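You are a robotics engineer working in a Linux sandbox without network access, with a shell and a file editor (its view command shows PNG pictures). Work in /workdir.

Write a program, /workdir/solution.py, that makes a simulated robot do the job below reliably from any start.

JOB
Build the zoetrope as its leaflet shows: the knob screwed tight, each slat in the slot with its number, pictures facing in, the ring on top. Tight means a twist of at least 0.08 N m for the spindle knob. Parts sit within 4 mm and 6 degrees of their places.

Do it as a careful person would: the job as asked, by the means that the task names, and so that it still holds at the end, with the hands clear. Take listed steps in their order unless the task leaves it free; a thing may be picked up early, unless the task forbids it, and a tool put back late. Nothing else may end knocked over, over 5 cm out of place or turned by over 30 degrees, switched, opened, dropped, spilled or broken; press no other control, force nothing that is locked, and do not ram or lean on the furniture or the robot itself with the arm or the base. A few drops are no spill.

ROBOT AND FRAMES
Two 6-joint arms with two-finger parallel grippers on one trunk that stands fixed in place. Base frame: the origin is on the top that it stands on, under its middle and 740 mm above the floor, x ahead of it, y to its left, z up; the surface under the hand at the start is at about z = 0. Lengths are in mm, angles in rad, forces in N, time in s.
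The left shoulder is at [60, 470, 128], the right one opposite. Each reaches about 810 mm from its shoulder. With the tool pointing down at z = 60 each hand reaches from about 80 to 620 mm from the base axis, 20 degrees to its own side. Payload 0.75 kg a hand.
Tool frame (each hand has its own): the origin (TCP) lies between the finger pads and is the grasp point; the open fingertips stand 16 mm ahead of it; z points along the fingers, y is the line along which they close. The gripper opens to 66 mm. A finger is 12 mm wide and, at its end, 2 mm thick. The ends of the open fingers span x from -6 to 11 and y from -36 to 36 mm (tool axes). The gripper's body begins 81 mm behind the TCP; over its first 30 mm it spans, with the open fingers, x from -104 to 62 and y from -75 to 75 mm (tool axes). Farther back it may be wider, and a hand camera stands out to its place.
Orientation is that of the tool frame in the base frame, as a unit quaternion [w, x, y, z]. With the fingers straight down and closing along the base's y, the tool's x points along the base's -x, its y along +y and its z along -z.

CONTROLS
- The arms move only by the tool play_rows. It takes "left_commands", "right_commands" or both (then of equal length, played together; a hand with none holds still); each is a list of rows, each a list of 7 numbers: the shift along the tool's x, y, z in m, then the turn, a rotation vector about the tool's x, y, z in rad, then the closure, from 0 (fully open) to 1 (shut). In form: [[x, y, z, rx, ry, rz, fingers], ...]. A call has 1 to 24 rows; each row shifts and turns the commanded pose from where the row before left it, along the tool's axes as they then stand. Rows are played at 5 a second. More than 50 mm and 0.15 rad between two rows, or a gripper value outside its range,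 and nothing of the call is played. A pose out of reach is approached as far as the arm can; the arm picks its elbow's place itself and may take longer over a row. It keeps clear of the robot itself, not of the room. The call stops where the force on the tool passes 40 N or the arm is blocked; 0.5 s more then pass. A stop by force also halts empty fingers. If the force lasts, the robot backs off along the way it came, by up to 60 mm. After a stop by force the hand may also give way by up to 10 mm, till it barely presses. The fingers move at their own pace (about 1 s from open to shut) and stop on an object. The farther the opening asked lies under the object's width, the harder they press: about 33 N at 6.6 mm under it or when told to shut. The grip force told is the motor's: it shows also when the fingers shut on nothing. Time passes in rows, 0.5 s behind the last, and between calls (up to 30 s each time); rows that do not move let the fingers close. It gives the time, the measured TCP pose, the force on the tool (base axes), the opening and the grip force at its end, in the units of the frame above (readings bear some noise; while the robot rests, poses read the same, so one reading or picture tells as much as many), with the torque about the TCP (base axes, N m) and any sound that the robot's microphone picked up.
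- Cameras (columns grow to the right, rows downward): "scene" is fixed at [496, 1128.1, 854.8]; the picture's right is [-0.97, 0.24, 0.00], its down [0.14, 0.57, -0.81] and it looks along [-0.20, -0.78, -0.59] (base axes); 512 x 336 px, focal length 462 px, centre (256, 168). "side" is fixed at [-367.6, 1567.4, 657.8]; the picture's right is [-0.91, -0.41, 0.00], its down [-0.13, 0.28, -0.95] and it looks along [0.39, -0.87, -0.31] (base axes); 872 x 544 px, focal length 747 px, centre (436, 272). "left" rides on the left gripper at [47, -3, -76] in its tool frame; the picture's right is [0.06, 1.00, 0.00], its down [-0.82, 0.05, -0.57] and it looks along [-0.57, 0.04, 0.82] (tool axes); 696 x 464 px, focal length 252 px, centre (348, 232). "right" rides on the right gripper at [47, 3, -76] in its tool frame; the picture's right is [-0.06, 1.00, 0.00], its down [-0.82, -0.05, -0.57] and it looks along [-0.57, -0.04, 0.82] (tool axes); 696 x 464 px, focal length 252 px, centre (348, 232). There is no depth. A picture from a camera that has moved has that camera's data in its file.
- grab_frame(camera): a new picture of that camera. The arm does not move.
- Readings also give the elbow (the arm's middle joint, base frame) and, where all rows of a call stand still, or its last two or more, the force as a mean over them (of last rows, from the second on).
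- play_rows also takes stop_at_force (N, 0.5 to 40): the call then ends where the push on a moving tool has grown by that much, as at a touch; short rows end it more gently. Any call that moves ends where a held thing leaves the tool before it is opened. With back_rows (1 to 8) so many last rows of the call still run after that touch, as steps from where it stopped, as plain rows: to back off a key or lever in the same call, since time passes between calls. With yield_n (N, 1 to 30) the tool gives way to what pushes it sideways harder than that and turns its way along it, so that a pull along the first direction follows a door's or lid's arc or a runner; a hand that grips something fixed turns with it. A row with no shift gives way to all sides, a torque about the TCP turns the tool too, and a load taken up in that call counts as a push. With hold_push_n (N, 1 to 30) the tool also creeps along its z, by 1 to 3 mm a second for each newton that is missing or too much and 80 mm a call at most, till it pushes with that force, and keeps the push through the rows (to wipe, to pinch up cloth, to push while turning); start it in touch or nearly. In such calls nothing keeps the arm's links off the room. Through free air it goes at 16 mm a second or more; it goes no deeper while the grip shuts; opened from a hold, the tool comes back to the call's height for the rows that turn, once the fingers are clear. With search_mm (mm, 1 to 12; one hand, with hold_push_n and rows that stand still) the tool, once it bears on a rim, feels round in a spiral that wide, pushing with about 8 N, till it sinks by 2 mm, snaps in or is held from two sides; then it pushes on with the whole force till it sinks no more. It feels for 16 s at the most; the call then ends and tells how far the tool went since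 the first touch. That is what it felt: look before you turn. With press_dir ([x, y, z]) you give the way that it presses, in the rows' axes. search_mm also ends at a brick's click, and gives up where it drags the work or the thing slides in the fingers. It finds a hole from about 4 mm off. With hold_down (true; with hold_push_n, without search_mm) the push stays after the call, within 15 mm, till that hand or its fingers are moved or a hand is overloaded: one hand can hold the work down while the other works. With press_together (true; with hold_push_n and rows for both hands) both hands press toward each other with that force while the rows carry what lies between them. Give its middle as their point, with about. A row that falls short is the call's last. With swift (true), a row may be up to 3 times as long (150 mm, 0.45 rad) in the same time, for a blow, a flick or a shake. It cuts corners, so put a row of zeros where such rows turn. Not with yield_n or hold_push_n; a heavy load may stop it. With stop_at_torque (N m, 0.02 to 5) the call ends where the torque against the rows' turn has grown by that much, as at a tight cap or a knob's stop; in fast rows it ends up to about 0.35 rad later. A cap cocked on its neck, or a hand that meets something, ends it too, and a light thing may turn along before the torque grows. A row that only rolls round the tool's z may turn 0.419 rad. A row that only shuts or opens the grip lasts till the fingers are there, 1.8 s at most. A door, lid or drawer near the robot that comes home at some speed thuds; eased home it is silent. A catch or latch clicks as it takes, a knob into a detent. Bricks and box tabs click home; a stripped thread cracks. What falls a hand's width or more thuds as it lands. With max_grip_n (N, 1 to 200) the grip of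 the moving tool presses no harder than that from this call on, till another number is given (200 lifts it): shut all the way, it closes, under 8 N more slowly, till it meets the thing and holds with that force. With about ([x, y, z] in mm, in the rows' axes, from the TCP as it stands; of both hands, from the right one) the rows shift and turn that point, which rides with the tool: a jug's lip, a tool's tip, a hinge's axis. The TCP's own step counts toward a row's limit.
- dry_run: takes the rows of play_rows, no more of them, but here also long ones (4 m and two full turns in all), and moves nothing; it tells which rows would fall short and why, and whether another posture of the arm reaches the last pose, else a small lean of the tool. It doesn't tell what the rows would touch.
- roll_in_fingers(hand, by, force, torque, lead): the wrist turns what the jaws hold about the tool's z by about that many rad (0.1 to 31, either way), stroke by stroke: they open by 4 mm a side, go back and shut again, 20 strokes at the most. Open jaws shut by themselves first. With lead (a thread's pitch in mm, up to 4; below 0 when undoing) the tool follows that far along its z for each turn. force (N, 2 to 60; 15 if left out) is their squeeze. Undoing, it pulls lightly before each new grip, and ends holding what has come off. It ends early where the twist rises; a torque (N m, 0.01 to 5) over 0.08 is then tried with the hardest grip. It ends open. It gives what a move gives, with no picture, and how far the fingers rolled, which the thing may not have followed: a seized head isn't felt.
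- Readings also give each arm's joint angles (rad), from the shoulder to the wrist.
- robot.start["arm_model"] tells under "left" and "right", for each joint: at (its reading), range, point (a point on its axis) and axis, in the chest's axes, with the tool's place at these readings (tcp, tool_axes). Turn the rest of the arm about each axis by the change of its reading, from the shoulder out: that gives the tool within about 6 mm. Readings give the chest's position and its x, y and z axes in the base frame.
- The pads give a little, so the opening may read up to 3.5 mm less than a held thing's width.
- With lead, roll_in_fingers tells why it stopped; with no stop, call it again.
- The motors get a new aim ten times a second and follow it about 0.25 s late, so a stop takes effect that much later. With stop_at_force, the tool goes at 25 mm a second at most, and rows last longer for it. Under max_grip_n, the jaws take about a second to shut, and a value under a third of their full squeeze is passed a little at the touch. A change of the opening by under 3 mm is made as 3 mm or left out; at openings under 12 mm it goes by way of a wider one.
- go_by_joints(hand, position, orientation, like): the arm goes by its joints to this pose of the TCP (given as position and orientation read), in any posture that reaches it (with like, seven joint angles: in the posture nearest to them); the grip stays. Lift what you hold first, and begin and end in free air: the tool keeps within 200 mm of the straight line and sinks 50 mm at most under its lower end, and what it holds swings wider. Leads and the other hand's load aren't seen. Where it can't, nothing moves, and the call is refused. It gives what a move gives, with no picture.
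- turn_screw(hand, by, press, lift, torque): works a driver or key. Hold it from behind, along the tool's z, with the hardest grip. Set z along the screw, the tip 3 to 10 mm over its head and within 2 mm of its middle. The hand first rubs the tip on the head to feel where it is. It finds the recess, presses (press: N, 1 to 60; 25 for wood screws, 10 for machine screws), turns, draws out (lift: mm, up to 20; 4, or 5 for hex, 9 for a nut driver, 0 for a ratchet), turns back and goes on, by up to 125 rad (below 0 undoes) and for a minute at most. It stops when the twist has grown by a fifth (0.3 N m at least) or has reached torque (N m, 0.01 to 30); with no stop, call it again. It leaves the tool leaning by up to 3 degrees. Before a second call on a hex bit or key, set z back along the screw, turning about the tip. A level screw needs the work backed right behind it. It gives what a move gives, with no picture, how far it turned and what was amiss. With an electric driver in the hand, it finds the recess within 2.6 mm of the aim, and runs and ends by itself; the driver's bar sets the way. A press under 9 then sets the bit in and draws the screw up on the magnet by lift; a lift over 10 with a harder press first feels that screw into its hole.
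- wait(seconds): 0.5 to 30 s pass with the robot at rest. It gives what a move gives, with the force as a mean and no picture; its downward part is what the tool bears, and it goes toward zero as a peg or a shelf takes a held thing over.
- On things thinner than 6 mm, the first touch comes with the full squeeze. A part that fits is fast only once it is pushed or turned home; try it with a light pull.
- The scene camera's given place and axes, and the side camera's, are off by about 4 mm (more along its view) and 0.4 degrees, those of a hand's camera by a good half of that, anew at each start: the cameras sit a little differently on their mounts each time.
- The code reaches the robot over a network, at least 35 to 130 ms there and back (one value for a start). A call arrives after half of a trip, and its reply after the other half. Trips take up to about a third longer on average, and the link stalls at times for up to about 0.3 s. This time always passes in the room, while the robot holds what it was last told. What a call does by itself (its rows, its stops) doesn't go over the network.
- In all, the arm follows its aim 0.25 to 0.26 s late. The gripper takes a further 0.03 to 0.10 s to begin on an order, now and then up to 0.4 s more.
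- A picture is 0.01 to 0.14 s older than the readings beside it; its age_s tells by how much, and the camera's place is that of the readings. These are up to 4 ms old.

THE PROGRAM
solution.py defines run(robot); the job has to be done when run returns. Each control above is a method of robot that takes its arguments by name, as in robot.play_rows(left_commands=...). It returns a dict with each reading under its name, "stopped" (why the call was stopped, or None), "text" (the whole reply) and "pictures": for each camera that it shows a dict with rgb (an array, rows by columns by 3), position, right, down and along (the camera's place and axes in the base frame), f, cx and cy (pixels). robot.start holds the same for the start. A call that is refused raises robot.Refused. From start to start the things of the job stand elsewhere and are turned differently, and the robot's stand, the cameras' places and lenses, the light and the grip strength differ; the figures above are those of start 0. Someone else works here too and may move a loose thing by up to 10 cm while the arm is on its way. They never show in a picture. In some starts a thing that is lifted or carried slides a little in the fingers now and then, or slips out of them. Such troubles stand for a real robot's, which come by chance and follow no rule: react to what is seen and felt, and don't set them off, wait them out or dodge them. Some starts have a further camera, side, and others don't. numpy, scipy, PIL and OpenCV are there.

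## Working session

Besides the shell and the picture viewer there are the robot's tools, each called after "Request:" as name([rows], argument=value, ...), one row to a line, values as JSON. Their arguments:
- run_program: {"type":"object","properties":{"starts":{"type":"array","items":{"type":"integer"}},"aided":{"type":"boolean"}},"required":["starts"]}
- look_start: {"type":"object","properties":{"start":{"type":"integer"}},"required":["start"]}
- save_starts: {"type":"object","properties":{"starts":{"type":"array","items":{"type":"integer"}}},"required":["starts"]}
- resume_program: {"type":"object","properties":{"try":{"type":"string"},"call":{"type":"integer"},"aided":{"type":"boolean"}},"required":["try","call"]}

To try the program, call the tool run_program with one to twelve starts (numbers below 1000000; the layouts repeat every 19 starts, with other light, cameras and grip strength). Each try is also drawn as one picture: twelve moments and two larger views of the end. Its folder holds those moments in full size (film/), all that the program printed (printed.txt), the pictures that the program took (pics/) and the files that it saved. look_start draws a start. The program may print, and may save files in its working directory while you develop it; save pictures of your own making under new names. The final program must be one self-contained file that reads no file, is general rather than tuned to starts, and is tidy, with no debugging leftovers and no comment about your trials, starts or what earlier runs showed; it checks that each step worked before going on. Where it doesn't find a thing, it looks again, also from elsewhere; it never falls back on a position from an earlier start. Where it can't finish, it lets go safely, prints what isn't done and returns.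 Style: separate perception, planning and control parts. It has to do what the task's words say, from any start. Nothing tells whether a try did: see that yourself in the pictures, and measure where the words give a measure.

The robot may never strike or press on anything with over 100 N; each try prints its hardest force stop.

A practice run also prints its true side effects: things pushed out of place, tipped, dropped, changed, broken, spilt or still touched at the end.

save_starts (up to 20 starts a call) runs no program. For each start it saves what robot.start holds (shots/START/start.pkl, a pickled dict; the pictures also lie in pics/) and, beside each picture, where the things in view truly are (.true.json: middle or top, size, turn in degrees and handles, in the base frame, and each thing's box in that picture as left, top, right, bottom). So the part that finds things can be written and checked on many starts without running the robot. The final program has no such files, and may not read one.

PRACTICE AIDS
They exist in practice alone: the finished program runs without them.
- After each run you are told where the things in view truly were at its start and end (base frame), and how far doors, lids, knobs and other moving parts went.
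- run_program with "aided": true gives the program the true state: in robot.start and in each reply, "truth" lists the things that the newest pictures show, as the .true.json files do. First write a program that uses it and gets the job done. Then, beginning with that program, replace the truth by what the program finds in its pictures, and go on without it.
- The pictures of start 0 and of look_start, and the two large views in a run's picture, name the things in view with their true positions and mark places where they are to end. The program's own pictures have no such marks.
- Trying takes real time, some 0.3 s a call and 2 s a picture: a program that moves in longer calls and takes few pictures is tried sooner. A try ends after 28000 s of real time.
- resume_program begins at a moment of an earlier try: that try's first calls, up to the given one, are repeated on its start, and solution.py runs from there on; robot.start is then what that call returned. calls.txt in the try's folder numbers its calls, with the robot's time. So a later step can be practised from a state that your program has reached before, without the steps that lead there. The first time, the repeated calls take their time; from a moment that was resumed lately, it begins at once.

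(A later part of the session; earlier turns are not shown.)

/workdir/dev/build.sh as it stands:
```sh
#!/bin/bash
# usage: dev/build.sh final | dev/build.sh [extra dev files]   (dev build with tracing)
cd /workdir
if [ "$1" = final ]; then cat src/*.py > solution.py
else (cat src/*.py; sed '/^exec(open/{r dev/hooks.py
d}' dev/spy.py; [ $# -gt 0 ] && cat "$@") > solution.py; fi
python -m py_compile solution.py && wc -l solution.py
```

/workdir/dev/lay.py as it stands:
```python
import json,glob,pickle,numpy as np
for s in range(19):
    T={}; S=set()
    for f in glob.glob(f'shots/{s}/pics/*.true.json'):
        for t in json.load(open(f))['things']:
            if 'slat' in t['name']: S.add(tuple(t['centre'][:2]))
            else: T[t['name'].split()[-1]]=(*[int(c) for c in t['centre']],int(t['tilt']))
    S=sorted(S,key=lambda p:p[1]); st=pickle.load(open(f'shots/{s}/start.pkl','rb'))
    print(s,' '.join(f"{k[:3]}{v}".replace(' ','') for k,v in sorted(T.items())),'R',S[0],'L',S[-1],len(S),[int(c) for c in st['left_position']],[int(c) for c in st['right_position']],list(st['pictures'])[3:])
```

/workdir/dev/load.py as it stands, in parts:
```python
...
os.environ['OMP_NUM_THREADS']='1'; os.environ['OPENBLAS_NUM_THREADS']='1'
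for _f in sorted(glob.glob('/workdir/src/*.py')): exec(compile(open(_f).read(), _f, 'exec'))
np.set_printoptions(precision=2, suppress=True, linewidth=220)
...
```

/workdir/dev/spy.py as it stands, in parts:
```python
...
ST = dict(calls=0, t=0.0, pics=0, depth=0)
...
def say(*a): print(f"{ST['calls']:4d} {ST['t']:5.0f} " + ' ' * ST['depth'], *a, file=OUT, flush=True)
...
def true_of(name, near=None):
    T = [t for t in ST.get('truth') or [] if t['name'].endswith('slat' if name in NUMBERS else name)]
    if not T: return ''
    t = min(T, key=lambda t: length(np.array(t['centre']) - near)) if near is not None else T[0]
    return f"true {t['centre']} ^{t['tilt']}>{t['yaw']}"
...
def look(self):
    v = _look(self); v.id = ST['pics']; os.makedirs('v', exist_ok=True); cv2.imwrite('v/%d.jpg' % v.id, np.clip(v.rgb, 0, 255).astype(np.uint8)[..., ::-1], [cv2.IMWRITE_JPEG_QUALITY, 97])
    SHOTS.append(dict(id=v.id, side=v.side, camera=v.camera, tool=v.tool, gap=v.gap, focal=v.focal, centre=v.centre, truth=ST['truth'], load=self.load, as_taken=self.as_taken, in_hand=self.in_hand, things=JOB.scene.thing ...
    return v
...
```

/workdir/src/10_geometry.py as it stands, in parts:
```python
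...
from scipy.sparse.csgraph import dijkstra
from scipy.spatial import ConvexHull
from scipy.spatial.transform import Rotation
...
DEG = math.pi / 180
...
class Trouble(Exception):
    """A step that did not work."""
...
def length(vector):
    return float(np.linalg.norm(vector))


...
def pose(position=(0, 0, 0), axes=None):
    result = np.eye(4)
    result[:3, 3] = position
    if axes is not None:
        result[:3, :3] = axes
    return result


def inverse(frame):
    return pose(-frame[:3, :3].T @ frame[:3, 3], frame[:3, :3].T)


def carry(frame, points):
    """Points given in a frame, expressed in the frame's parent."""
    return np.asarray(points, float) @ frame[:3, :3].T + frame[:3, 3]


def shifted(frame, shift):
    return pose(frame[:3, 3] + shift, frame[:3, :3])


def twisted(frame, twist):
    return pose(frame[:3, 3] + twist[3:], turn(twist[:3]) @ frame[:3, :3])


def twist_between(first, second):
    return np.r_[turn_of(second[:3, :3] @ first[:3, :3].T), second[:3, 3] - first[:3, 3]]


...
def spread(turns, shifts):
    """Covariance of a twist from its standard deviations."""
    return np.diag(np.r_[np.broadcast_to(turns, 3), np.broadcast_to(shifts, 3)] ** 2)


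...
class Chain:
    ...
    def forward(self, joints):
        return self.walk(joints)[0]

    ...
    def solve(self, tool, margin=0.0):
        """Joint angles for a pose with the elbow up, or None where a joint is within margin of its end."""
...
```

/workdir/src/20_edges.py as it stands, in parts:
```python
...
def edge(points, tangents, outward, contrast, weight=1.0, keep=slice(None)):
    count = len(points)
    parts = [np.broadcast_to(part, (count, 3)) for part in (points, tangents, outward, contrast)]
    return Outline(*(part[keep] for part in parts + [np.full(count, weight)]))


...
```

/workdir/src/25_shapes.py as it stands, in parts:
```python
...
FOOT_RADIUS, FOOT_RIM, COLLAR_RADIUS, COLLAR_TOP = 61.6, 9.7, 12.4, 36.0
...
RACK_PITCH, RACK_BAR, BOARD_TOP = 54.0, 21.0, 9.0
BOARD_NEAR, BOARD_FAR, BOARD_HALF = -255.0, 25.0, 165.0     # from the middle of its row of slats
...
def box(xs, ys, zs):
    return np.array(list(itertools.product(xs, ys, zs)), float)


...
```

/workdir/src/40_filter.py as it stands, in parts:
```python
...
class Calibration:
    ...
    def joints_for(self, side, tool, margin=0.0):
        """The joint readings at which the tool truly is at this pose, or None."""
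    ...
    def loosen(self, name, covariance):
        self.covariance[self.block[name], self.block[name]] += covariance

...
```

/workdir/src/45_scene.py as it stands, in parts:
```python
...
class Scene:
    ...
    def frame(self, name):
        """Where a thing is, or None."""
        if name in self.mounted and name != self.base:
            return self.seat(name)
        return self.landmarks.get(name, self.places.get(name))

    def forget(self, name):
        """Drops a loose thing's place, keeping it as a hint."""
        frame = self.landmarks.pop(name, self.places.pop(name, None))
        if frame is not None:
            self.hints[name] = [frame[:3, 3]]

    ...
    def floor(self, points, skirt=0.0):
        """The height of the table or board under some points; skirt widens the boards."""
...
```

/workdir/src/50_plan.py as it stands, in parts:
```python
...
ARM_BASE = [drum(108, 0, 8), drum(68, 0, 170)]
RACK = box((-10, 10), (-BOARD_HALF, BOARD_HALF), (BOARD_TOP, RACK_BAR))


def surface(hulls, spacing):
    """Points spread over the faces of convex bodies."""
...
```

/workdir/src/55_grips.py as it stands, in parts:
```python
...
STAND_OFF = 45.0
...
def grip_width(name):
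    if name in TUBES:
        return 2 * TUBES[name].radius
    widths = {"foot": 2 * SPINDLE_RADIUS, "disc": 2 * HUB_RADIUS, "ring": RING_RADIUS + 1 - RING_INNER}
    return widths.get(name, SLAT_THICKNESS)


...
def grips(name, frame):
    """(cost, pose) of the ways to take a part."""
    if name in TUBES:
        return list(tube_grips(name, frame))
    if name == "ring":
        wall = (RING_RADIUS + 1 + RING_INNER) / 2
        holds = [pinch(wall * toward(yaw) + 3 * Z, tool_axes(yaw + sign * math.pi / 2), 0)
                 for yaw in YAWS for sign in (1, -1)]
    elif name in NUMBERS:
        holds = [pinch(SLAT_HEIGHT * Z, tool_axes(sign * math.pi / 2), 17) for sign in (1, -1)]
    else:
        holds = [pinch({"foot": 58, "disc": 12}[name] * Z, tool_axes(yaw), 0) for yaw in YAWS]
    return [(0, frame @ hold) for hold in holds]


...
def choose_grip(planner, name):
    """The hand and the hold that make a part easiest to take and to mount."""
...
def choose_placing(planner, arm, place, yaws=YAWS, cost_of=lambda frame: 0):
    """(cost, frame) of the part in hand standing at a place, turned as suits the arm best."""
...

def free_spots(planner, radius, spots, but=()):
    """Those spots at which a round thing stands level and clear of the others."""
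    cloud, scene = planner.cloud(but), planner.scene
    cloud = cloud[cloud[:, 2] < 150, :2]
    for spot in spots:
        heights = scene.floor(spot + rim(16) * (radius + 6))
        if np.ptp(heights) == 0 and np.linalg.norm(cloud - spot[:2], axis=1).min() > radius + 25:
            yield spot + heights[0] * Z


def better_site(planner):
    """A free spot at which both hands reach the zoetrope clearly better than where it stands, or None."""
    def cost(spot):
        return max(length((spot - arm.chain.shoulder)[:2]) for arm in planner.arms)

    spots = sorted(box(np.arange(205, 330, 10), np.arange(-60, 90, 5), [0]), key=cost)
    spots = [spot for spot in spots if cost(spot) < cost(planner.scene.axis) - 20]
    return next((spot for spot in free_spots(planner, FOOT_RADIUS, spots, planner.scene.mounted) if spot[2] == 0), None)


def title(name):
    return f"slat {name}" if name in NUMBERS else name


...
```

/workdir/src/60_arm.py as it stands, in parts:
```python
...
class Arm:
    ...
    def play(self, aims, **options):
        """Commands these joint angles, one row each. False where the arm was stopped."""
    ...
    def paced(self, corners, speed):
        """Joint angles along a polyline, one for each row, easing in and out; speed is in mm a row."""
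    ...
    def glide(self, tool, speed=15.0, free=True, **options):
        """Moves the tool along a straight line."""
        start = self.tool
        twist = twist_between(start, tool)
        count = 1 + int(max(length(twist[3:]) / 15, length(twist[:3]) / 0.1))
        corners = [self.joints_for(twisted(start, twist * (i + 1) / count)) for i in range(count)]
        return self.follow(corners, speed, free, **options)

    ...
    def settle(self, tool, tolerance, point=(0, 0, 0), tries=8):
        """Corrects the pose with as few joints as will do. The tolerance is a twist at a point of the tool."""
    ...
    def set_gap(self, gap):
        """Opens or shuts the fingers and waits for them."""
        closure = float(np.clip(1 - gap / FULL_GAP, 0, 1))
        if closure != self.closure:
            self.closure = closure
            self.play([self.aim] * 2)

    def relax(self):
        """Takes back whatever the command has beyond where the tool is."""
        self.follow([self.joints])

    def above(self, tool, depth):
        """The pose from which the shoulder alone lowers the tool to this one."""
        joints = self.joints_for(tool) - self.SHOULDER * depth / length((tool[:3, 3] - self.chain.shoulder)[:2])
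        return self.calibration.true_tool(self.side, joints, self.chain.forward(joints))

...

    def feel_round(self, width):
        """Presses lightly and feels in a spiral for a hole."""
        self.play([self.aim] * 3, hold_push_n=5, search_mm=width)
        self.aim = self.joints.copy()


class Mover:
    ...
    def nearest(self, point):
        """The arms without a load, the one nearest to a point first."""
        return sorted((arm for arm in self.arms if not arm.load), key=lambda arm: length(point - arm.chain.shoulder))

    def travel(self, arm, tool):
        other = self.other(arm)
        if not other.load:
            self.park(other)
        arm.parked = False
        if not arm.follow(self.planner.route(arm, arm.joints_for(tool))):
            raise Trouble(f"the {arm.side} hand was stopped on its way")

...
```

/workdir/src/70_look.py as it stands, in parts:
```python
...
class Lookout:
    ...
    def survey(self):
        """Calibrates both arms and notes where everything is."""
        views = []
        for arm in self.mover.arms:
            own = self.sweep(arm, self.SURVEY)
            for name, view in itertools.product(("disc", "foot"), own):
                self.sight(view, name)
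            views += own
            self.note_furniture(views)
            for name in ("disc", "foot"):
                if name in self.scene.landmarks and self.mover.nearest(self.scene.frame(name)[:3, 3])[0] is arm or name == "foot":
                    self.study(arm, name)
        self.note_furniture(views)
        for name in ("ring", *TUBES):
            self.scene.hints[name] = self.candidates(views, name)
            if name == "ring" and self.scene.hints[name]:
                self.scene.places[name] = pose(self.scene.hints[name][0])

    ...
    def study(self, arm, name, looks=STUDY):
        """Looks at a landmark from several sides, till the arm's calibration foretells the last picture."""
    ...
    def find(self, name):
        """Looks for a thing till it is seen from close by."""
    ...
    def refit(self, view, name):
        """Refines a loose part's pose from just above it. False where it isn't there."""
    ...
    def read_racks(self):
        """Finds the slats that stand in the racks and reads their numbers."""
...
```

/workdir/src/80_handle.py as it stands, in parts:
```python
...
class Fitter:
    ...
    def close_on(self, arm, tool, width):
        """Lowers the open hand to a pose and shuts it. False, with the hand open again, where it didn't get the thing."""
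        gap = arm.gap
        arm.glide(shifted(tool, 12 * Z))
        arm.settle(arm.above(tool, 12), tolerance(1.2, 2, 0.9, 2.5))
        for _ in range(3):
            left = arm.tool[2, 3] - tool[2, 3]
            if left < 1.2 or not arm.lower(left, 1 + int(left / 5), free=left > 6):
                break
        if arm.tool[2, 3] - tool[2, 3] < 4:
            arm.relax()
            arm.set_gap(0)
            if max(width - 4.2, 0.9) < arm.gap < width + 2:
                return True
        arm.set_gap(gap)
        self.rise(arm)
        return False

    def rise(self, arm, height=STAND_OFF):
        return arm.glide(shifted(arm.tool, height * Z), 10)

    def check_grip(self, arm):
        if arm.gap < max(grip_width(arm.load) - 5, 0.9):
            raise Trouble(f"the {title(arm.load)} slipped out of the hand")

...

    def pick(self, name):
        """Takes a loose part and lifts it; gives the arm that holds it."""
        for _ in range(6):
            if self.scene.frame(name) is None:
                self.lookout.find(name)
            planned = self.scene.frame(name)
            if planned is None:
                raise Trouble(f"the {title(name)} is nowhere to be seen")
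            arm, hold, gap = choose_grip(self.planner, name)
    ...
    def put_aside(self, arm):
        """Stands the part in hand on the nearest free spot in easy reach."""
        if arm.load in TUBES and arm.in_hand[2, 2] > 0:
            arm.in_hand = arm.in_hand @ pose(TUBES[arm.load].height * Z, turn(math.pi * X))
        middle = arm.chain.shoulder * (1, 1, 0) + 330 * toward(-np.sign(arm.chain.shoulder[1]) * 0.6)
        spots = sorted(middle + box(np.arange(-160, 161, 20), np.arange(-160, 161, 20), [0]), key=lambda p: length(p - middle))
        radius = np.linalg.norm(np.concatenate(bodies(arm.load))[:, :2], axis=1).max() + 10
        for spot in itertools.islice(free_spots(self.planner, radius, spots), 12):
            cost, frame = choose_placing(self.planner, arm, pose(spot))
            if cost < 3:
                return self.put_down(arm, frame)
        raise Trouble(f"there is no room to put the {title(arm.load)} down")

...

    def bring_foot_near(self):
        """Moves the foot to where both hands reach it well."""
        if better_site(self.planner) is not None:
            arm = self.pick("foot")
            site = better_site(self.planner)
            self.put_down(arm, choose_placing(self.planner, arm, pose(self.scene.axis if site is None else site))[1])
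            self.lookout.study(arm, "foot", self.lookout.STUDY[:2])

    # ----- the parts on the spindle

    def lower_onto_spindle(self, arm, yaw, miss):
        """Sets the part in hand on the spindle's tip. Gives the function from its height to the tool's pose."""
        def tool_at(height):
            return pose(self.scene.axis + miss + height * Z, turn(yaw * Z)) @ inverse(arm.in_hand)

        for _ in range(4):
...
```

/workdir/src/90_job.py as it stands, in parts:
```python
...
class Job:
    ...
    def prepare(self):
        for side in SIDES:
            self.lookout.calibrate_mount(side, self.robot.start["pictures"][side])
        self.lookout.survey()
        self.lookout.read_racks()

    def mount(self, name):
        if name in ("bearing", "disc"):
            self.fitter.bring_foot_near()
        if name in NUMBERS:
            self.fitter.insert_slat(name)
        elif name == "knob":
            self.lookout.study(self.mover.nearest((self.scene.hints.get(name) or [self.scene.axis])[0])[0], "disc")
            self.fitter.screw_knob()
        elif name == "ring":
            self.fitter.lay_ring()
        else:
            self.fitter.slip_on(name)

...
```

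```bash
cd /workdir && python dev/lay.py | cut -c1-200; cat > tmp/r.py <<'E'
RESUME='016_start16/k_bearing'
def go(job):
    F = job.fitter; sc = job.scene
    arm, hold, gap = choose_grip(job.planner, 'foot')
    arm.set_gap(gap); tool = shifted(sc.frame('foot') @ hold, -15 * Z)
    job.mover.travel(arm, shifted(tool, 60 * Z)); job.lookout.refit(arm.look(), 'foot')
    F.close_on(arm, tool, 7.7)
    def rep(tag):
        r = ROBOT.wait(seconds=1); arm.look(); say(tag, r['left_position'], r['left_contact_force'], r['left_finger_gap'], true_of('foot'))
    rep('grip')
    for i in range(5):
        arm.play([arm.aim - arm.SHOULDER * 8 / 510]); rep('up')
    for i in range(5):
        arm.play([arm.aim + arm.SHOULDER * 8 / 510]); rep('down')
    arm.play([arm.aim - arm.SHOULDER * 14 / 510]); rep('unload')
    for d in ((0, -20, 0), (-20, 0, 0), (-20, 0, 0), (20, 20, 0)):
        q = arm.chain.solve(shifted(arm.chain.forward(arm.aim), np.array(d)))
        arm.play([arm.aim + (q - arm.aim) * (i + 1) / 4 for i in range(4)]); say(ST['reply']['left_contact_force']); rep(str(d))
E
dev/build.sh tmp/r.py
```

```text
0 bea(360,229,15,0) dis(153,249,22,7) foo(236,46,47,0) spa(376,77,6,0) R (400.0, -380.0) L (411.0, 474.0) 12 [381, 377, 245] [349, -50, 246] ['side']
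1 bea(268,428,15,0) dis(274,234,22,0) foo(325,26,47,0) spa(459,216,15,0) R (497.0, -395.0) L (485.0, 463.0) 12 [286, 207, 301] [286, -35, 265] ['side']
2 bea(198,327,6,0) dis(228,208,21,6) foo(324,34,47,0) spa(208,412,9,90) R (499.0, -416.0) L (475.0, 480.0) 12 [325, 263, 281] [340, -90, 243] ['side']
3 bea(500,504,6,0) dis(137,232,20,5) foo(240,34,47,0) spa(227,457,15,0) R (403.0, -415.0) L (411.0, 474.0) 12 [309, 282, 316] [341, -87, 243] ['side']
4 bea(215,426,6,0) dis(255,282,22,0) foo(352,42,47,0) spa(290,400,15,0) R (480.0, -412.0) L (507.0, 480.0) 12 [275, 221, 325] [286, -40, 283] ['side']
5 bea(254,453,15,0) dis(311,319,22,0) foo(266,95,47,0) spa(113,248,6,0) R (430.0, -360.0) L (461.0, 524.0) 12 [300, 290, 270] [287, -27, 243] ['side']
6 bea(337,438,15,0) dis(227,248,21,6) foo(318,49,47,0) spa(242,394,15,0) R (511.0, -406.0) L (500.0, 464.0) 12 [345, 235, 245] [344, -77, 243] ['side']
7 bea(292,445,15,0) dis(330,267,22,0) foo(336,25,47,0) spa(205,411,9,90) R (511.0, -406.0) L (477.0, 474.0) 12 [402, 324, 244] [349, -45, 243] ['side']
8 bea(512,482,6,0) dis(246,247,22,0) foo(216,34,47,0) spa(319,112,6,0) R (400.0, -422.0) L (398.0, 451.0) 12 [361, 305, 271] [287, -21, 242] ['side']
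9 boa(396,339,11,0) dis(249,420,21,6) foo(350,39,47,0) kno(409,-301,18,0) rin(320,-173,17,0) spa(701,278,6,0) R (501.0, -284.0) L (511.0, 474.0) 10 [338, 244, 245] [340, -94, 243] ['side']
10 bea(268,149,6,0) dis(271,302,22,0) foo(356,34,47,0) spa(314,183,15,0) R (502.0, -389.0) L (511.0, 474.0) 12 [278, 218, 319] [347, -60, 243] ['side']
11 bea(313,499,15,0) dis(261,269,22,0) foo(215,48,47,0) spa(27,148,6,0) R (377.0, -416.0) L (411.0, 474.0) 12 [340, 242, 245] [350, -50, 243] ['side']
12 bea(411,476,15,0) dis(225,301,22,6) foo(317,60,47,0) spa(246,423,15,0) R (499.0, -368.0) L (488.0, 451.0) 12 [411, 368, 244] [287, -25, 243] ['side']
13 bea(241,526,15,0) dis(284,321,22,0) foo(307,90,47,0) spa(163,242,9,90) R (451.0, -333.0) L (427.0, 530.0) 12 [360, 369, 245] [395, -470, 203] ['side']
14 bea(123,290,6,0) dis(261,269,22,0) foo(237,59,47,0) spa(109,345,6,0) R (398.0, -418.0) L (411.0, 474.0) 12 [292, 300, 331] [350, -48, 243] ['side']
15 bea(428,229,15,0) dis(242,399,22,0) foo(314,6,47,0) spa(632,456,6,0) R (501.0, -411.0) L (491.0, 460.0) 12 [307, 174, 244] [348, -58, 243] ['side']
16 bea(222,68,6,0) dis(237,285,22,0) foo(324,32,47,0) spa(284,416,15,0) R (494.0, -405.0) L (485.0, 480.0) 12 [301, 183, 244] [285, -49, 285] ['side']
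17 bea(360,519,6,0) dis(265,235,22,0) foo(335,10,47,0) spa(191,411,6,0) R (490.0, -413.0) L (511.0, 474.0) 12 [304, 178, 245] [342, -88, 244] ['side']
18 bea(472,192,15,0) dis(244,388,21,6) foo(360,9,47,0) spa(388,130,6,0) R (487.0, -393.0) L (506.0, 479.0) 12 [282, 213, 295] [345, -71, 243] ['side']
2346 solution.py
```

Request:
resume_program(try="016_start16", call=54, aided=true)

```text
start 16: the program ran to its end; ended at 141 s after 60 calls; force stops 0; side effects: zo foot is still touched; picture: runs/018_start16/film.png
truly, at the start (base frame, mm): zoetrope foot middle [324.0, 32.0, 47.0], turned -89.0 degrees; brass bearing middle [222.0, 68.0, 6.0], turned 33.0 degrees; slotted disc middle [237.0, 285.0, 22.0], turned 166.0 degrees; white spacer middle [284.0, 416.0, 15.0], turned -1.0 degrees; picture slat middle [496.0, -243.0, 52.0], turned -91.0 degrees; picture slat middle [487.0, 372.0, 52.0], turned -89.0 degrees; picture slat middle [494.0, -405.0, 52.0], turned -91.0 degrees; picture slat middle [490.0, 210.0, 52.0], turned -89.0 degrees; picture slat middle [485.0, 480.0, 52.0], turned -89.0 degrees; picture slat middle [497.0, -189.0, 52.0], turned -91.0 degrees; picture slat middle [488.0, 318.0, 52.0], turned -89.0 degrees; picture slat middle [495.0, -351.0, 52.0], turned -91.0 degrees; picture slat middle [486.0, 426.0, 52.0], turned -89.0 degrees; picture slat middle [498.0, -135.0, 52.0], turned -91.0 degrees; picture slat middle [495.0, -297.0, 52.0], turned -91.0 degrees; picture slat middle [489.0, 264.0, 52.0], turned -89.0 degrees
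truly, at the end (base frame, mm): zoetrope foot middle [305.0, 28.0, 47.0], turned -93.0 degrees; brass bearing middle [222.0, 68.0, 6.0], turned 33.0 degrees; slotted disc middle [237.0, 285.0, 22.0], turned 166.0 degrees; white spacer middle [284.0, 416.0, 15.0], turned -1.0 degrees; picture slat middle [496.0, -243.0, 52.0], turned -91.0 degrees; picture slat middle [487.0, 372.0, 52.0], turned -89.0 degrees; picture slat middle [494.0, -405.0, 52.0], turned -91.0 degrees; picture slat middle [490.0, 210.0, 52.0], turned -89.0 degrees; picture slat middle [485.0, 480.0, 52.0], turned -89.0 degrees; picture slat middle [497.0, -189.0, 52.0], turned -91.0 degrees; picture slat middle [488.0, 318.0, 52.0], turned -89.0 degrees; picture slat middle [495.0, -351.0, 52.0], turned -91.0 degrees; picture slat middle [486.0, 426.0, 52.0], turned -89.0 degrees; picture slat middle [498.0, -135.0, 52.0], turned -91.0 degrees; picture slat middle [495.0, -297.0, 52.0], turned -91.0 degrees; picture slat middle [489.0, 264.0, 52.0], turned -89.0 degrees
```

```bash
cd /workdir && cut -c1-200 runs/018_start16/out.txt
```

```text
  54     0  choose_grip foot -> (L,[ 1.8 -3.  74. ]^180.0>120,29.74) tool [320.6  24.9  74. ]^0.0>-60
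  58    93  sight v26 foot -> True fit(0.95,138) d[ 0.   0.  -0.  -0.3 -0.  -0.3] m3 est [318.7  28.   47.5] ^0.0>0 true [324.0, 32.0, 47.0] ^0>-89.0
  58    93  refit v26 foot -> True fit(0.95,138) d[ 0.   0.  -0.  -0.3 -0.  -0.3] est [318.7  28.   47.5] ^0.0>0 true [324.0, 32.0, 47.0] ^0>-89.0
  67   102  close_on L -> True gap 7.8 off [ 0.1 -0.4 -0.1 -0.2 -0.3  2.1]
  69   103  grip [325.3, 25.5, 60.8] [2.3, -6.2, 3.8] 7.8 true [324.0, 32.0, 47.0] ^0>-89.0
  72   106  up [325.3, 25.6, 60.8] [0.2, -1.0, -5.4] 7.8 true [324.0, 32.0, 47.0] ^0>-89.0
  75   108  up [325.3, 25.9, 60.8] [7.1, -12.6, -8.0] 7.8 true [324.0, 33.0, 47.0] ^0>-89.0
  78   110  up [325.3, 26.2, 61.2] [5.8, -10.7, -12.6] 7.8 true [324.0, 33.0, 47.0] ^0>-89.0
  81   113  up [325.4, 26.8, 61.9] [9.4, -17.3, -16.0] 7.8 true [324.0, 33.0, 47.0] ^0>-88.0
  84   115  up [325.3, 27.1, 62.4] [14.4, -26.4, -16.8] 7.8 true [324.0, 34.0, 47.0] ^0>-88.0
  87   118  down [324.9, 27.0, 63.0] [9.6, -17.8, -14.2] 7.8 true [324.0, 34.0, 47.0] ^0>-88.0
  90   120  down [325.1, 27.4, 63.2] [6.7, -11.9, -11.3] 7.8 true [324.0, 34.0, 47.0] ^0>-88.0
  93   122  down [325.1, 27.5, 63.1] [0.8, -1.9, -9.7] 7.8 true [324.0, 34.0, 47.0] ^0>-88.0
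  96   125  down [325.0, 27.5, 63.1] [2.1, -3.3, -2.1] 7.8 true [324.0, 34.0, 47.0] ^0>-88.0
  99   127  down [325.0, 27.5, 63.1] [-6.3, 9.6, 1.0] 7.8 true [324.0, 34.0, 47.0] ^0>-88.0
 102   129  unload [325.1, 27.5, 63.1] [1.6, -1.8, -7.4] 7.8 true [324.0, 34.0, 47.0] ^0>-88.0
 103   131  [-8.3, 16.0, -10.9]
 105   132  (0, -20, 0) [332.4, 13.1, 65.9] [-6.2, 16.3, -10.2] 7.8 true [331.0, 20.0, 47.0] ^0>-101.0
 106   134  [14.1, -15.1, -0.4]
 108   135  (-20, 0, 0) [328.3, 15.0, 66.0] [12.3, -14.0, -2.4] 7.8 true [327.0, 22.0, 47.0] ^0>-99.0
 109   137  [12.7, -13.3, -0.1]
 111   138  (-20, 0, 0) [308.6, 16.2, 66.1] [12.3, -12.7, -1.0] 7.8 true [308.0, 23.0, 47.0] ^0>-95.0
 112   140  [8.4, -18.1, -1.7]
 114   141  (20, 20, 0) [305.4, 22.0, 66.0] [8.4, -16.5, -2.7] 7.8 true [305.0, 28.0, 47.0] ^0>-93.0
 114   141  END ['foot'] cpu 2
```

```bash
cd /workdir && cat > dev/ed.py <<'E'
import glob
def sub(old, new, count=1):
    hits = [f for f in sorted(glob.glob('/workdir/src/*.py')) if old in open(f).read()]
    assert len(hits) == 1 and (count is None or open(hits[0]).read().count(old) == count), (hits, old[:80], [open(h).read().count(old) for h in hits])
    s = open(hits[0]).read(); open(hits[0], 'w').write(s.replace(old, new))
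def redef(head, new):
    """Replaces the def (or method) that begins with head."""
    hits = [f for f in sorted(glob.glob('/workdir/src/*.py')) if head in open(f).read()]
    assert len(hits) == 1 and open(hits[0]).read().count(head) == 1, (hits, head)
    L = open(hits[0]).read().split('\n'); i = next(i for i, l in enumerate(L) if head in l); ind = len(L[i]) - len(L[i].lstrip()); j = i + 1
    while j < len(L) and (not L[j].strip() or len(L[j]) - len(L[j].lstrip()) > ind): j += 1
    while not L[j - 1].strip(): j -= 1
    new = new.strip('\n')
    if not new:
        while j < len(L) - 1 and not L[j].strip(): j += 1
    L[i:j] = new.split('\n') if new else []; open(hits[0], 'w').write('\n'.join(L))
E
python - <<'E'
import sys; sys.path.insert(0,'dev')
from ed import *
sub("""        arm.glide(shifted(tool, 12 * Z))
        arm.settle(arm.above(tool, 12),""","""        arm.glide(arm.above(tool, 12))
        arm.settle(arm.above(tool, 12),""")
redef("def free_spots(", '''
def spot_gaps(planner, spots, but=()):
    """How far each spot on the table is from the nearest thing or board's edge."""
    cloud = np.concatenate([planner.cloud(but), *(carry(board, BOARD_EDGES) for board in planner.scene.boards.values())])
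    return cKDTree(cloud[cloud[:, 2] < 150, :2]).query(np.asarray(spots)[..., :2])[0]
''')
redef("def better_site(", '''
def better_site(planner):
    """A spot to slide the foot to, at which both hands reach it clearly better than where it stands; or None."""
    def cost(spots):
        reach = np.max([np.linalg.norm((spots - arm.chain.shoulder)[..., :2], axis=-1) for arm in planner.arms], 0)
        return reach + 0.15 * np.linalg.norm(spots - start, axis=-1)

    start, spots = planner.scene.axis, box(np.arange(205, 340, 5), np.arange(-60, 100, 5), [0])
    shares = np.linspace(0, 1, 12)[:, None]
    gaps = spot_gaps(planner, start + shares[..., None] * (spots - start), planner.scene.mounted) - FOOT_RADIUS
    spots = spots[(gaps > np.minimum(18, gaps[0] - 2 + 30 * shares)).all(0) & (cost(spots) < cost(start) - 15)]
    return spots[cost(spots).argmin()] if len(spots) else None
''')
sub("from scipy.spatial import ConvexHull","from scipy.spatial import ConvexHull, cKDTree")
sub("""RACK = box((-10, 10), (-BOARD_HALF, BOARD_HALF), (BOARD_TOP, RACK_BAR))
""","""RACK = box((-10, 10), (-BOARD_HALF, BOARD_HALF), (BOARD_TOP, RACK_BAR))
BOARD_EDGES = np.r_[box(np.arange(BOARD_NEAR, BOARD_FAR, 5), (-BOARD_HALF, BOARD_HALF), [BOARD_TOP]),
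                    box((BOARD_NEAR, BOARD_FAR), np.arange(-BOARD_HALF, BOARD_HALF + 1, 5), [BOARD_TOP])]
""")
sub("""        for spot in itertools.islice(free_spots(self.planner, radius, spots), 12):
            cost, frame = choose_placing(self.planner, arm, pose(spot))""","""        for spot in np.array(spots)[spot_gaps(self.planner, spots) > radius + 20][:12]:
            cost, frame = choose_placing(self.planner, arm, pose(spot + self.scene.floor(spot) * Z))""")
sub("""    def feel_round(self, width):""","""    def drag(self, shift):
        \"\"\"Slides a heavy thing over the table, taking some of its weight and leading it as far as it trails.\"\"\"
        start, lead, count = self.tool, 10 * Z, 1 + int(length(shift) / 20)
        for share in np.minimum(np.arange(1, count + 3) / count, 1):
            goal = shifted(start, shift * share)
            if not self.play(self.paced([self.aim, self.joints_for(shifted(goal, lead)) - self.SAG], 6)):
                break
            lead = np.clip(lead + 0.6 * (goal - self.tool)[:3, 3] * (1, 1, 0), -25, 25)
        self.relax()

    def feel_round(self, width):""")
redef("def pick(self", '''
    def take_hold(self, name):
        """Shuts a hand on a loose part; gives the arm, and the tool's pose in the part's frame."""
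        for _ in range(6):
            if self.scene.frame(name) is None:
                self.lookout.find(name)
            planned = self.scene.frame(name)
            if planned is None:
                raise Trouble(f"the {title(name)} is nowhere to be seen")
            arm, hold, gap = choose_grip(self.planner, name)
            arm.set_gap(gap)
            self.mover.travel(arm, shifted(planned @ hold, STAND_OFF * Z))
            if not self.lookout.refit(arm.look(), name):
                self.lookout.find(name)
                continue
            change = twist_between(planned, self.scene.frame(name))
            if length(change[3:]) > 8 or length(change[:3]) > 8 * DEG:
                continue
            if self.close_on(arm, self.scene.frame(name) @ hold, grip_width(name)):
                return arm, hold
            self.lookout.find(name)
        raise Trouble(f"the {title(name)} could not be taken")

    def pick(self, name):
        """Takes a loose part and lifts it; gives the arm that holds it."""
        arm, hold = self.take_hold(name)
        off = twist_between(pose(), inverse(arm.tool) @ self.scene.frame(name) @ hold)
        arm.load, arm.in_hand = name, twisted(pose(), off * (0, 1, 0, 1, 0, 1)) @ inverse(hold)    # the pads square the rest
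        arm.as_taken = arm.in_hand
        self.scene.forget(name)
        self.rise(arm)
        self.check_grip(arm)
        return arm
''')
redef("def bring_foot_near(", '''
    def bring_foot_near(self):
        """Slides the foot, which is too heavy to carry, to where both hands reach it well."""
        if better_site(self.planner) is None:
            return
        arm, _ = self.take_hold("foot")
        site, start = better_site(self.planner), arm.tool
        if site is not None:
            arm.drag(site - self.scene.axis)
        self.scene.landmarks["foot"] = shifted(self.scene.frame("foot"), (arm.tool - start)[:3, 3] * (1, 1, 0))
        self.calibration.loosen("foot", spread(0, (3, 3, 0)))
        arm.set_gap(30)
        self.rise(arm, 65)
        self.lookout.study(arm, "foot", self.lookout.STUDY[:2])
''')
sub('{"foot": 58, "disc": 12}','{"foot": 54, "disc": 12}')
sub("""        self.lookout.read_racks()

    def mount""","""        self.lookout.read_racks()
        for name in ("ring", "knob", "spacer", "bearing"):
            self.lookout.find(name)

    def mount""")
sub("""        if frame is not None:
            self.hints[name] = [frame[:3, 3]]""","""        if frame is not None:
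            self.hints[name] = [frame[:3, 3]]""")
sub("self.mover.nearest((self.scene.hints.get(name) or [self.scene.axis])[0])[0]","self.mover.nearest(self.scene.frame(name)[:3, 3])[0]")
E
dev/build.sh
```

```text
2349 solution.py
```

Request:
run_program(starts=[16,1], aided=true)

```text
start 16: the program ran to its end; ended at 283 s after 197 calls; force stops 0; side effects: none; picture: runs/019_start16/film.png
truly, at the start (base frame, mm): zoetrope foot middle [324.0, 32.0, 47.0], turned -89.0 degrees; brass bearing middle [222.0, 68.0, 6.0], turned 33.0 degrees; slotted disc middle [237.0, 285.0, 22.0], turned 166.0 degrees; white spacer middle [284.0, 416.0, 15.0], turned -1.0 degrees; picture slat middle [496.0, -243.0, 52.0], turned -91.0 degrees; picture slat middle [487.0, 372.0, 52.0], turned -89.0 degrees; picture slat middle [494.0, -405.0, 52.0], turned -91.0 degrees; picture slat middle [490.0, 210.0, 52.0], turned -89.0 degrees; picture slat middle [485.0, 480.0, 52.0], turned -89.0 degrees; picture slat middle [497.0, -189.0, 52.0], turned -91.0 degrees; picture slat middle [488.0, 318.0, 52.0], turned -89.0 degrees; picture slat middle [495.0, -351.0, 52.0], turned -91.0 degrees; picture slat middle [486.0, 426.0, 52.0], turned -89.0 degrees; picture slat middle [498.0, -135.0, 52.0], turned -91.0 degrees; picture slat middle [495.0, -297.0, 52.0], turned -91.0 degrees; picture slat middle [489.0, 264.0, 52.0], turned -89.0 degrees
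truly, at the end (base frame, mm): zoetrope foot middle [210.0, 3.0, 47.0], turned -95.0 degrees; brass bearing middle [210.0, 4.0, 42.0], turned 149.0 degrees; slotted disc middle [210.0, 3.0, 61.0], turned 113.0 degrees; white spacer middle [210.0, 3.0, 80.0], turned -51.0 degrees; picture slat middle [496.0, -243.0, 52.0], turned -91.0 degrees; picture slat middle [487.0, 372.0, 52.0], turned -89.0 degrees; picture slat middle [494.0, -405.0, 52.0], turned -91.0 degrees; picture slat middle [490.0, 210.0, 52.0], turned -89.0 degrees; picture slat middle [485.0, 480.0, 52.0], turned -89.0 degrees; picture slat middle [497.0, -189.0, 52.0], turned -91.0 degrees; picture slat middle [488.0, 318.0, 52.0], turned -89.0 degrees; picture slat middle [495.0, -351.0, 52.0], turned -91.0 degrees; picture slat middle [486.0, 426.0, 52.0], turned -89.0 degrees; picture slat middle [498.0, -135.0, 52.0], turned -91.0 degrees; picture slat middle [495.0, -297.0, 52.0], turned -91.0 degrees; picture slat middle [489.0, 264.0, 52.0], turned -89.0 degrees

start 1: the program ran to its end; ended at 145 s after 95 calls; force stops 0; side effects: none; picture: runs/019_start1/film.png
truly, at the start (base frame, mm): zoetrope foot middle [325.0, 26.0, 47.0], turned -74.0 degrees; brass bearing middle [268.0, 428.0, 15.0], turned -29.0 degrees; slotted disc middle [274.0, 234.0, 22.0], turned -169.0 degrees; white spacer middle [459.0, 216.0, 15.0], turned 93.0 degrees; picture slat middle [483.0, -234.0, 52.0], turned -85.0 degrees; picture slat middle [494.0, 356.0, 52.0], turned -85.0 degrees; picture slat middle [497.0, -395.0, 52.0], turned -85.0 degrees; picture slat middle [507.0, 194.0, 52.0], turned -85.0 degrees; picture slat middle [485.0, 463.0, 52.0], turned -85.0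 degrees; picture slat middle [479.0, -180.0, 52.0], turned -85.0 degrees; picture slat middle [498.0, 302.0, 52.0], turned -85.0 degrees; picture slat middle [492.0, -341.0, 52.0], turned -85.0 degrees; picture slat middle [489.0, 410.0, 52.0], turned -85.0 degrees; picture slat middle [474.0, -126.0, 52.0], turned -85.0 degrees; picture slat middle [488.0, -287.0, 52.0], turned -85.0 degrees; picture slat middle [502.0, 248.0, 52.0], turned -85.0 degrees
truly, at the end (base frame, mm): zoetrope foot middle [291.0, -29.0, 47.0], turned -63.0 degrees; brass bearing middle [268.0, 428.0, 15.0], turned -29.0 degrees; slotted disc middle [274.0, 234.0, 22.0], turned -169.0 degrees; white spacer middle [459.0, 216.0, 15.0], turned 93.0 degrees; picture slat middle [483.0, -234.0, 52.0], turned -85.0 degrees; picture slat middle [494.0, 356.0, 52.0], turned -85.0 degrees; picture slat middle [497.0, -395.0, 52.0], turned -85.0 degrees; picture slat middle [507.0, 194.0, 52.0], turned -85.0 degrees; picture slat middle [485.0, 463.0, 52.0], turned -85.0 degrees; picture slat middle [479.0, -180.0, 52.0], turned -85.0 degrees; picture slat middle [498.0, 302.0, 52.0], turned -85.0 degrees; picture slat middle [492.0, -341.0, 52.0], turned -85.0 degrees; picture slat middle [489.0, 410.0, 52.0], turned -85.0 degrees; picture slat middle [474.0, -126.0, 52.0], turned -85.0 degrees; picture slat middle [488.0, -287.0, 52.0], turned -85.0 degrees; picture slat middle [502.0, 248.0, 52.0], turned -85.0 degrees
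```

```bash
cd /workdir; sed -n '/read_racks  ->/,$p' runs/019_start16/out.txt | cut -c1-200 | head -120
```

```text
  54    85  read_racks  -> None [(1, [487.0, -250.0]), (2, [484.0, 368.0]), (3, [483.0, -412.0]), (4, [486.0, 205.0]), (5, [483.0, 476.0]), (6, [489.0, -196.0]), (7, [485.0, 313.0]), (8, [484.0, -358.
  54    85  find ring
  56    88   candidates  -> ([ 376.5 -217.5    9. ])
  56    88   recognise v26 ring -> True est [ 370.6 -219.    17.9] ^0.2>-0 true [222.0, 68.0, 6.0] ^0>33.0
  56    88  find knob
  58    90   candidates  -> ([ 390. -400.    9.],[ 370. -416.    9.],[ 370. -384.    9.])
  58    90   fit_tube v27 -> (0.78,[ 391.1 -400.4    5.8]^0.4>-0)
  58    90   recognise v27 knob -> True est [ 391.  -400.4   14.3] ^0.4>-0 
  58    90  find spacer
  61    94   candidates  -> ([282. 414.   9.],[510. 334.   0.],[510. 450.   0.],[510. 392.   0.],[352. 564.   0.])
  61    94   fit_tube v28 -> (0.87,[281.9 413.1   8.6]^0.0>0)
  61    94   recognise v28 spacer -> True est [281.9 413.1  14.6] ^0.0>0 true [284.0, 416.0, 15.0] ^0>-1.0
  61    94  find bearing
  63    98   candidates  -> ([218.  64.   0.],[ 464. -432.    9.],[206.  86.   0.])
  63    98   fit_tube v29 -> (0.96,[216.5  63.9  -0.4]^0.2>0)
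  63    98   recognise v29 bearing -> True est [216.5  63.9   5.6] ^0.2>0 true [222.0, 68.0, 6.0] ^0>33.0
  63    98  KEPT bearing
  63    98  bring_foot_near 
  63    98   choose_grip foot -> (L,[ 1.8 -3.  70. ]^180.0>120,29.74) tool [320.1  25.   70. ]^0.0>-60
  66   103   sight v30 foot -> True fit(0.94,128) d[ 0.   0.  -0.  -0.2  0.3 -0.3] m3 est [318.2  28.1  47.5] ^0.0>0 true [324.0, 32.0, 47.0] ^0>-89.0
  66   103   refit v30 foot -> True fit(0.94,128) d[ 0.   0.  -0.  -0.2  0.3 -0.3] est [318.2  28.1  47.5] ^0.0>0 true [324.0, 32.0, 47.0] ^0>-89.0
  72   109   close_on L -> True gap 7.8 off [ 0.2 -0.3 -0.  -0.1  0.3 -1.1]
  80   119   study L foot
  83   122    sight v31 foot -> True fit(0.87,125) d[ 0.  -0.  -0.  -0.2  1.  -0.2] m2 est [283.9  -1.   47.5] ^0.0>0 true [290.0, 3.0, 47.0] ^0>-89.0
  85   124    sight v32 foot -> True fit(0.87,116) d[-0.  -0.  -0.  -0.  -0.2  0. ] m1 est [283.9  -1.2  47.5] ^0.0>0 true [290.0, 3.0, 47.0] ^0>-89.0
  85   124  slip_on bearing
  85   124   pick bearing
  85   124    choose_grip bearing -> (L,[-3.4  0.9 17.5]^180.0>-15,48.00) tool [213.1  64.8  17.1]^0.2>165
  89   133    refit v33 bearing -> True fit(0.91,68) d[-0.   0.   0.   0.6 -0.1  0.7] est [217.1  63.8   6.2] ^0.2>0 true [222.0, 68.0, 6.0] ^0>33.0
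  93   138    close_on L -> True gap 25.0 off [ 0.1 -0.2 -0.2  1.1  0.8  0.7]
  97   146   check_load L -> v34 fit(0.74,46) d[ 0.5  0.  -0.  -0.  -0.6 -1.3] est [284.7  -2.4 113.6] ^0.6>120 true [291.0, 2.0, 114.0] ^1>153.0
  97   146   confirm_base L v34
  97   146    sight v34 foot -> True fit(0.88,98) d[-0.   0.  -0.  -0.1  0.   0. ] m0 est [283.9  -1.1  47.5] ^0.0>0 true [290.0, 3.0, 47.0] ^0>-89.0
 103   152   lower 16.4 went 7.7 [-1.6  2.1 93.7] gap 25.0
 104   160   feel_round L 3 -> None [-0.  -0.4 34. ]
 108   165   check_seat L bearing
 109   165    sight v35 foot -> True fit(1.00,113) d[-0.  -0.   0.   0.2  0.1  0.1] m1 est [284.1  -1.   47.5] ^0.0>0 true [290.0, 3.0, 47.0] ^0>-89.0
 109   165    offset_from_seat v35 bearing -> [-0.   0.  -0.  -0.7  0.1  1.8] fit(0.58,41) d[-0.2  0.1 -0.  -0.7  0.1  1.8] est [283.4  -0.9  43.8] ^0.3>-0 true [290.0, 3.0, 42.0] ^0>154.0
 109   165  KEPT disc
 109   165  bring_foot_near 
 109   165   choose_grip foot -> (R,[ 1.8  3.  70. ]^180.0>-120,29.74) tool [285.9   2.   70. ]^0.0>60
 113   174   sight v36 foot -> True fit(1.00,106) d[-0.   0.1  0.1 -0.3 -0.5 -0.2] m2 est [284.3  -1.3  47.5] ^0.0>0 true [290.0, 3.0, 47.0] ^0>-89.0
 113   174   refit v36 foot -> True fit(1.00,106) d[-0.   0.1  0.1 -0.3 -0.5 -0.2] est [284.3  -1.3  47.5] ^0.0>0 true [290.0, 3.0, 47.0] ^0>-89.0
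 121   182   close_on R -> True gap 7.8 off [ 0.7  0.6 -0.1  0.5 -0.   1.6]
 130   195   study R foot
 133   198    sight v37 foot -> True fit(0.91,115) d[ 0.  -0.   0.   0.6  0.   0.4] m1 est [204.4  -0.   47.5] ^0.0>0 true [210.0, 3.0, 47.0] ^0>-95.0
 135   200    sight v38 foot -> True fit(0.93,103) d[ 0.   0.  -0.  -0.1  0.3  0.1] m0 est [204.4   0.1  47.5] ^0.0>0 true [210.0, 3.0, 47.0] ^0>-95.0
 135   200  slip_on disc
 135   200   pick disc
 135   200    choose_grip disc -> (L,[ 1.8  3.  28. ]^180.0>-120,45.70) tool [235.7 279.7  37.8]^0.1>-45
 139   208    sight v39 disc -> True fit(0.96,240) d[-0.1 -0.  -0.1 -0.  -0.3 -0.2] m1 est [233.2 282.2  22.8] ^0.1>-105 true [237.0, 285.0, 22.0] ^0>166.0
 139   208    refit v39 disc -> True fit(0.96,240) d[-0.1 -0.  -0.1 -0.  -0.3 -0.2] est [233.2 282.2  22.8] ^0.1>-105 true [237.0, 285.0, 22.0] ^0>166.0
 143   212    close_on L -> True gap 21.8 off [ 0.   0.2 -0.2 -0.2  0.7  0.2]
 147   218   check_load L -> v40 fit(0.68,121) d[-0.2 -0.2 -0.5 -0.1 -0.4 -0.1] est [204.1  -0.1 120.4] ^0.2>-151 true [210.0, 4.0, 120.0] ^0>113.0
 147   218   confirm_base L None
 149   221    sight v41 foot -> True fit(1.00,105) d[-0.1 -0.1 -0.2  3.2 -1.1 -0.8] m13 est [205.7   1.6  47.5] ^0.0>0 true [210.0, 3.0, 47.0] ^0>-95.0
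 159   229   settle failed 10 [ 0.   0.8  0.1 -0.8 -0.1  1. ]
 160   230   lower 17.0 went 13.3 [ 0.  -1.  88.8] gap 21.8
 164   237   study L disc
 168   243    sight v42 disc -> True fit(1.00,314) d[-0.1  0.  -7.   0.6 -1.6  0.6] m3 est [205.8   0.9  61.3] ^0.1>-157 true [210.0, 3.0, 61.0] ^0>113.0
 170   245    sight v43 disc -> True fit(0.98,272) d[ 0.  -0.1 -0.   0.2  0.1  0. ] m0 est [205.8   1.   61.3] ^0.1>-157 true [210.0, 3.0, 61.0] ^0>113.0
 170   245  KEPT spacer
 170   245  slip_on spacer
 170   245   pick spacer
 170   245    choose_grip spacer -> (L,[ 3.4 -0.9 17.5]^180.0>165,41.00) tool [285.3 412.2  26.1]^0.0>-15
 173   250    refit v44 spacer -> True fit(0.82,64) d[ 0.2  0.   0.  -0.   1.8  0.7] est [281.9 414.9  15.3] ^0.2>0 true [284.0, 416.0, 15.0] ^0>-1.0
 177   255    close_on L -> True gap 17.4 off [-0.   0.6  0.2 -0.5 -0.5 -0.8]
 181   261   check_load L -> v45 fit(0.88,50) d[ 0.1 -0.  -0.  -0.  -0.8 -0.1] est [206.7  -0.2 113.1] ^0.2>-60 true [212.0, 3.0, 113.0] ^0>-60.0
 181   261   confirm_base L v45
 181   261    sight v45 disc -> True fit(0.99,182) d[ 0.  -0.  -0.  -0.  -0.   0.3] m1 est [205.8   0.9  61.4] ^0.1>-157 true [210.0, 3.0, 61.0] ^0>113.0
 185   265   lower 14.4 went 11.2 [ 0.2 -0.2 88.2] gap 17.4
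 189   270   check_seat L spacer
 190   270    sight v46 disc -> True fit(0.99,222) d[ 0.   0.  -0.1 -0.1 -0.1  0.1] m0 est [205.7   0.8  61.4] ^0.0>-157 true [210.0, 3.0, 61.0] ^0>113.0
 190   270    offset_from_seat v46 spacer -> [-0.   0.  -0.   0.  -0.3  0.1] fit(0.92,70) d[-0.3  0.3 -0.   0.  -0.3  0.1] est [205.8   0.5  80.1] ^0.5>-0 true [210.0, 3.0, 80.0] ^0>-51.0
 190   270  KEPT knob
 190   270  study R disc
 193   277   sight v47 disc -> True fit(0.98,354) d[ 0.2 -0.1 -0.7 -0.7  1.4 -0. ] m5 est [204.5   1.   61.4] ^0.1>-157 true [210.0, 3.0, 61.0] ^0>113.0
 195   280   sight v48 disc -> True fit(1.00,299) d[ 0.1  0.  -0.   0.4  0.1  0. ] m1 est [204.6   1.1  61.4] ^0.1>-157 true [210.0, 3.0, 61.0] ^0>113.0
 197   283   sight v49 disc -> True fit(1.00,298) d[ 0.1  0.1 -0.1 -0.4  0.2  0.2] m2 est [204.4   1.   61.4] ^0.1>-157 true [210.0, 3.0, 61.0] ^0>113.0
 197   283  screw_knob 
 197   283   pick knob
 197   283    TROUBLE choose_grip no hand can take the knob
 197   283  EXC Trouble('no hand can take the knob') [('build', 2225), ('mount', 2337), ('mount', 2215), ('screw_knob', 2012), ('pick_upright', 1915), ('pick', 1874), ('take_hold', 1858), ('choose_gri
 197   283  END ['foot', 'bearing', 'disc', 'spacer'] cpu 27
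```

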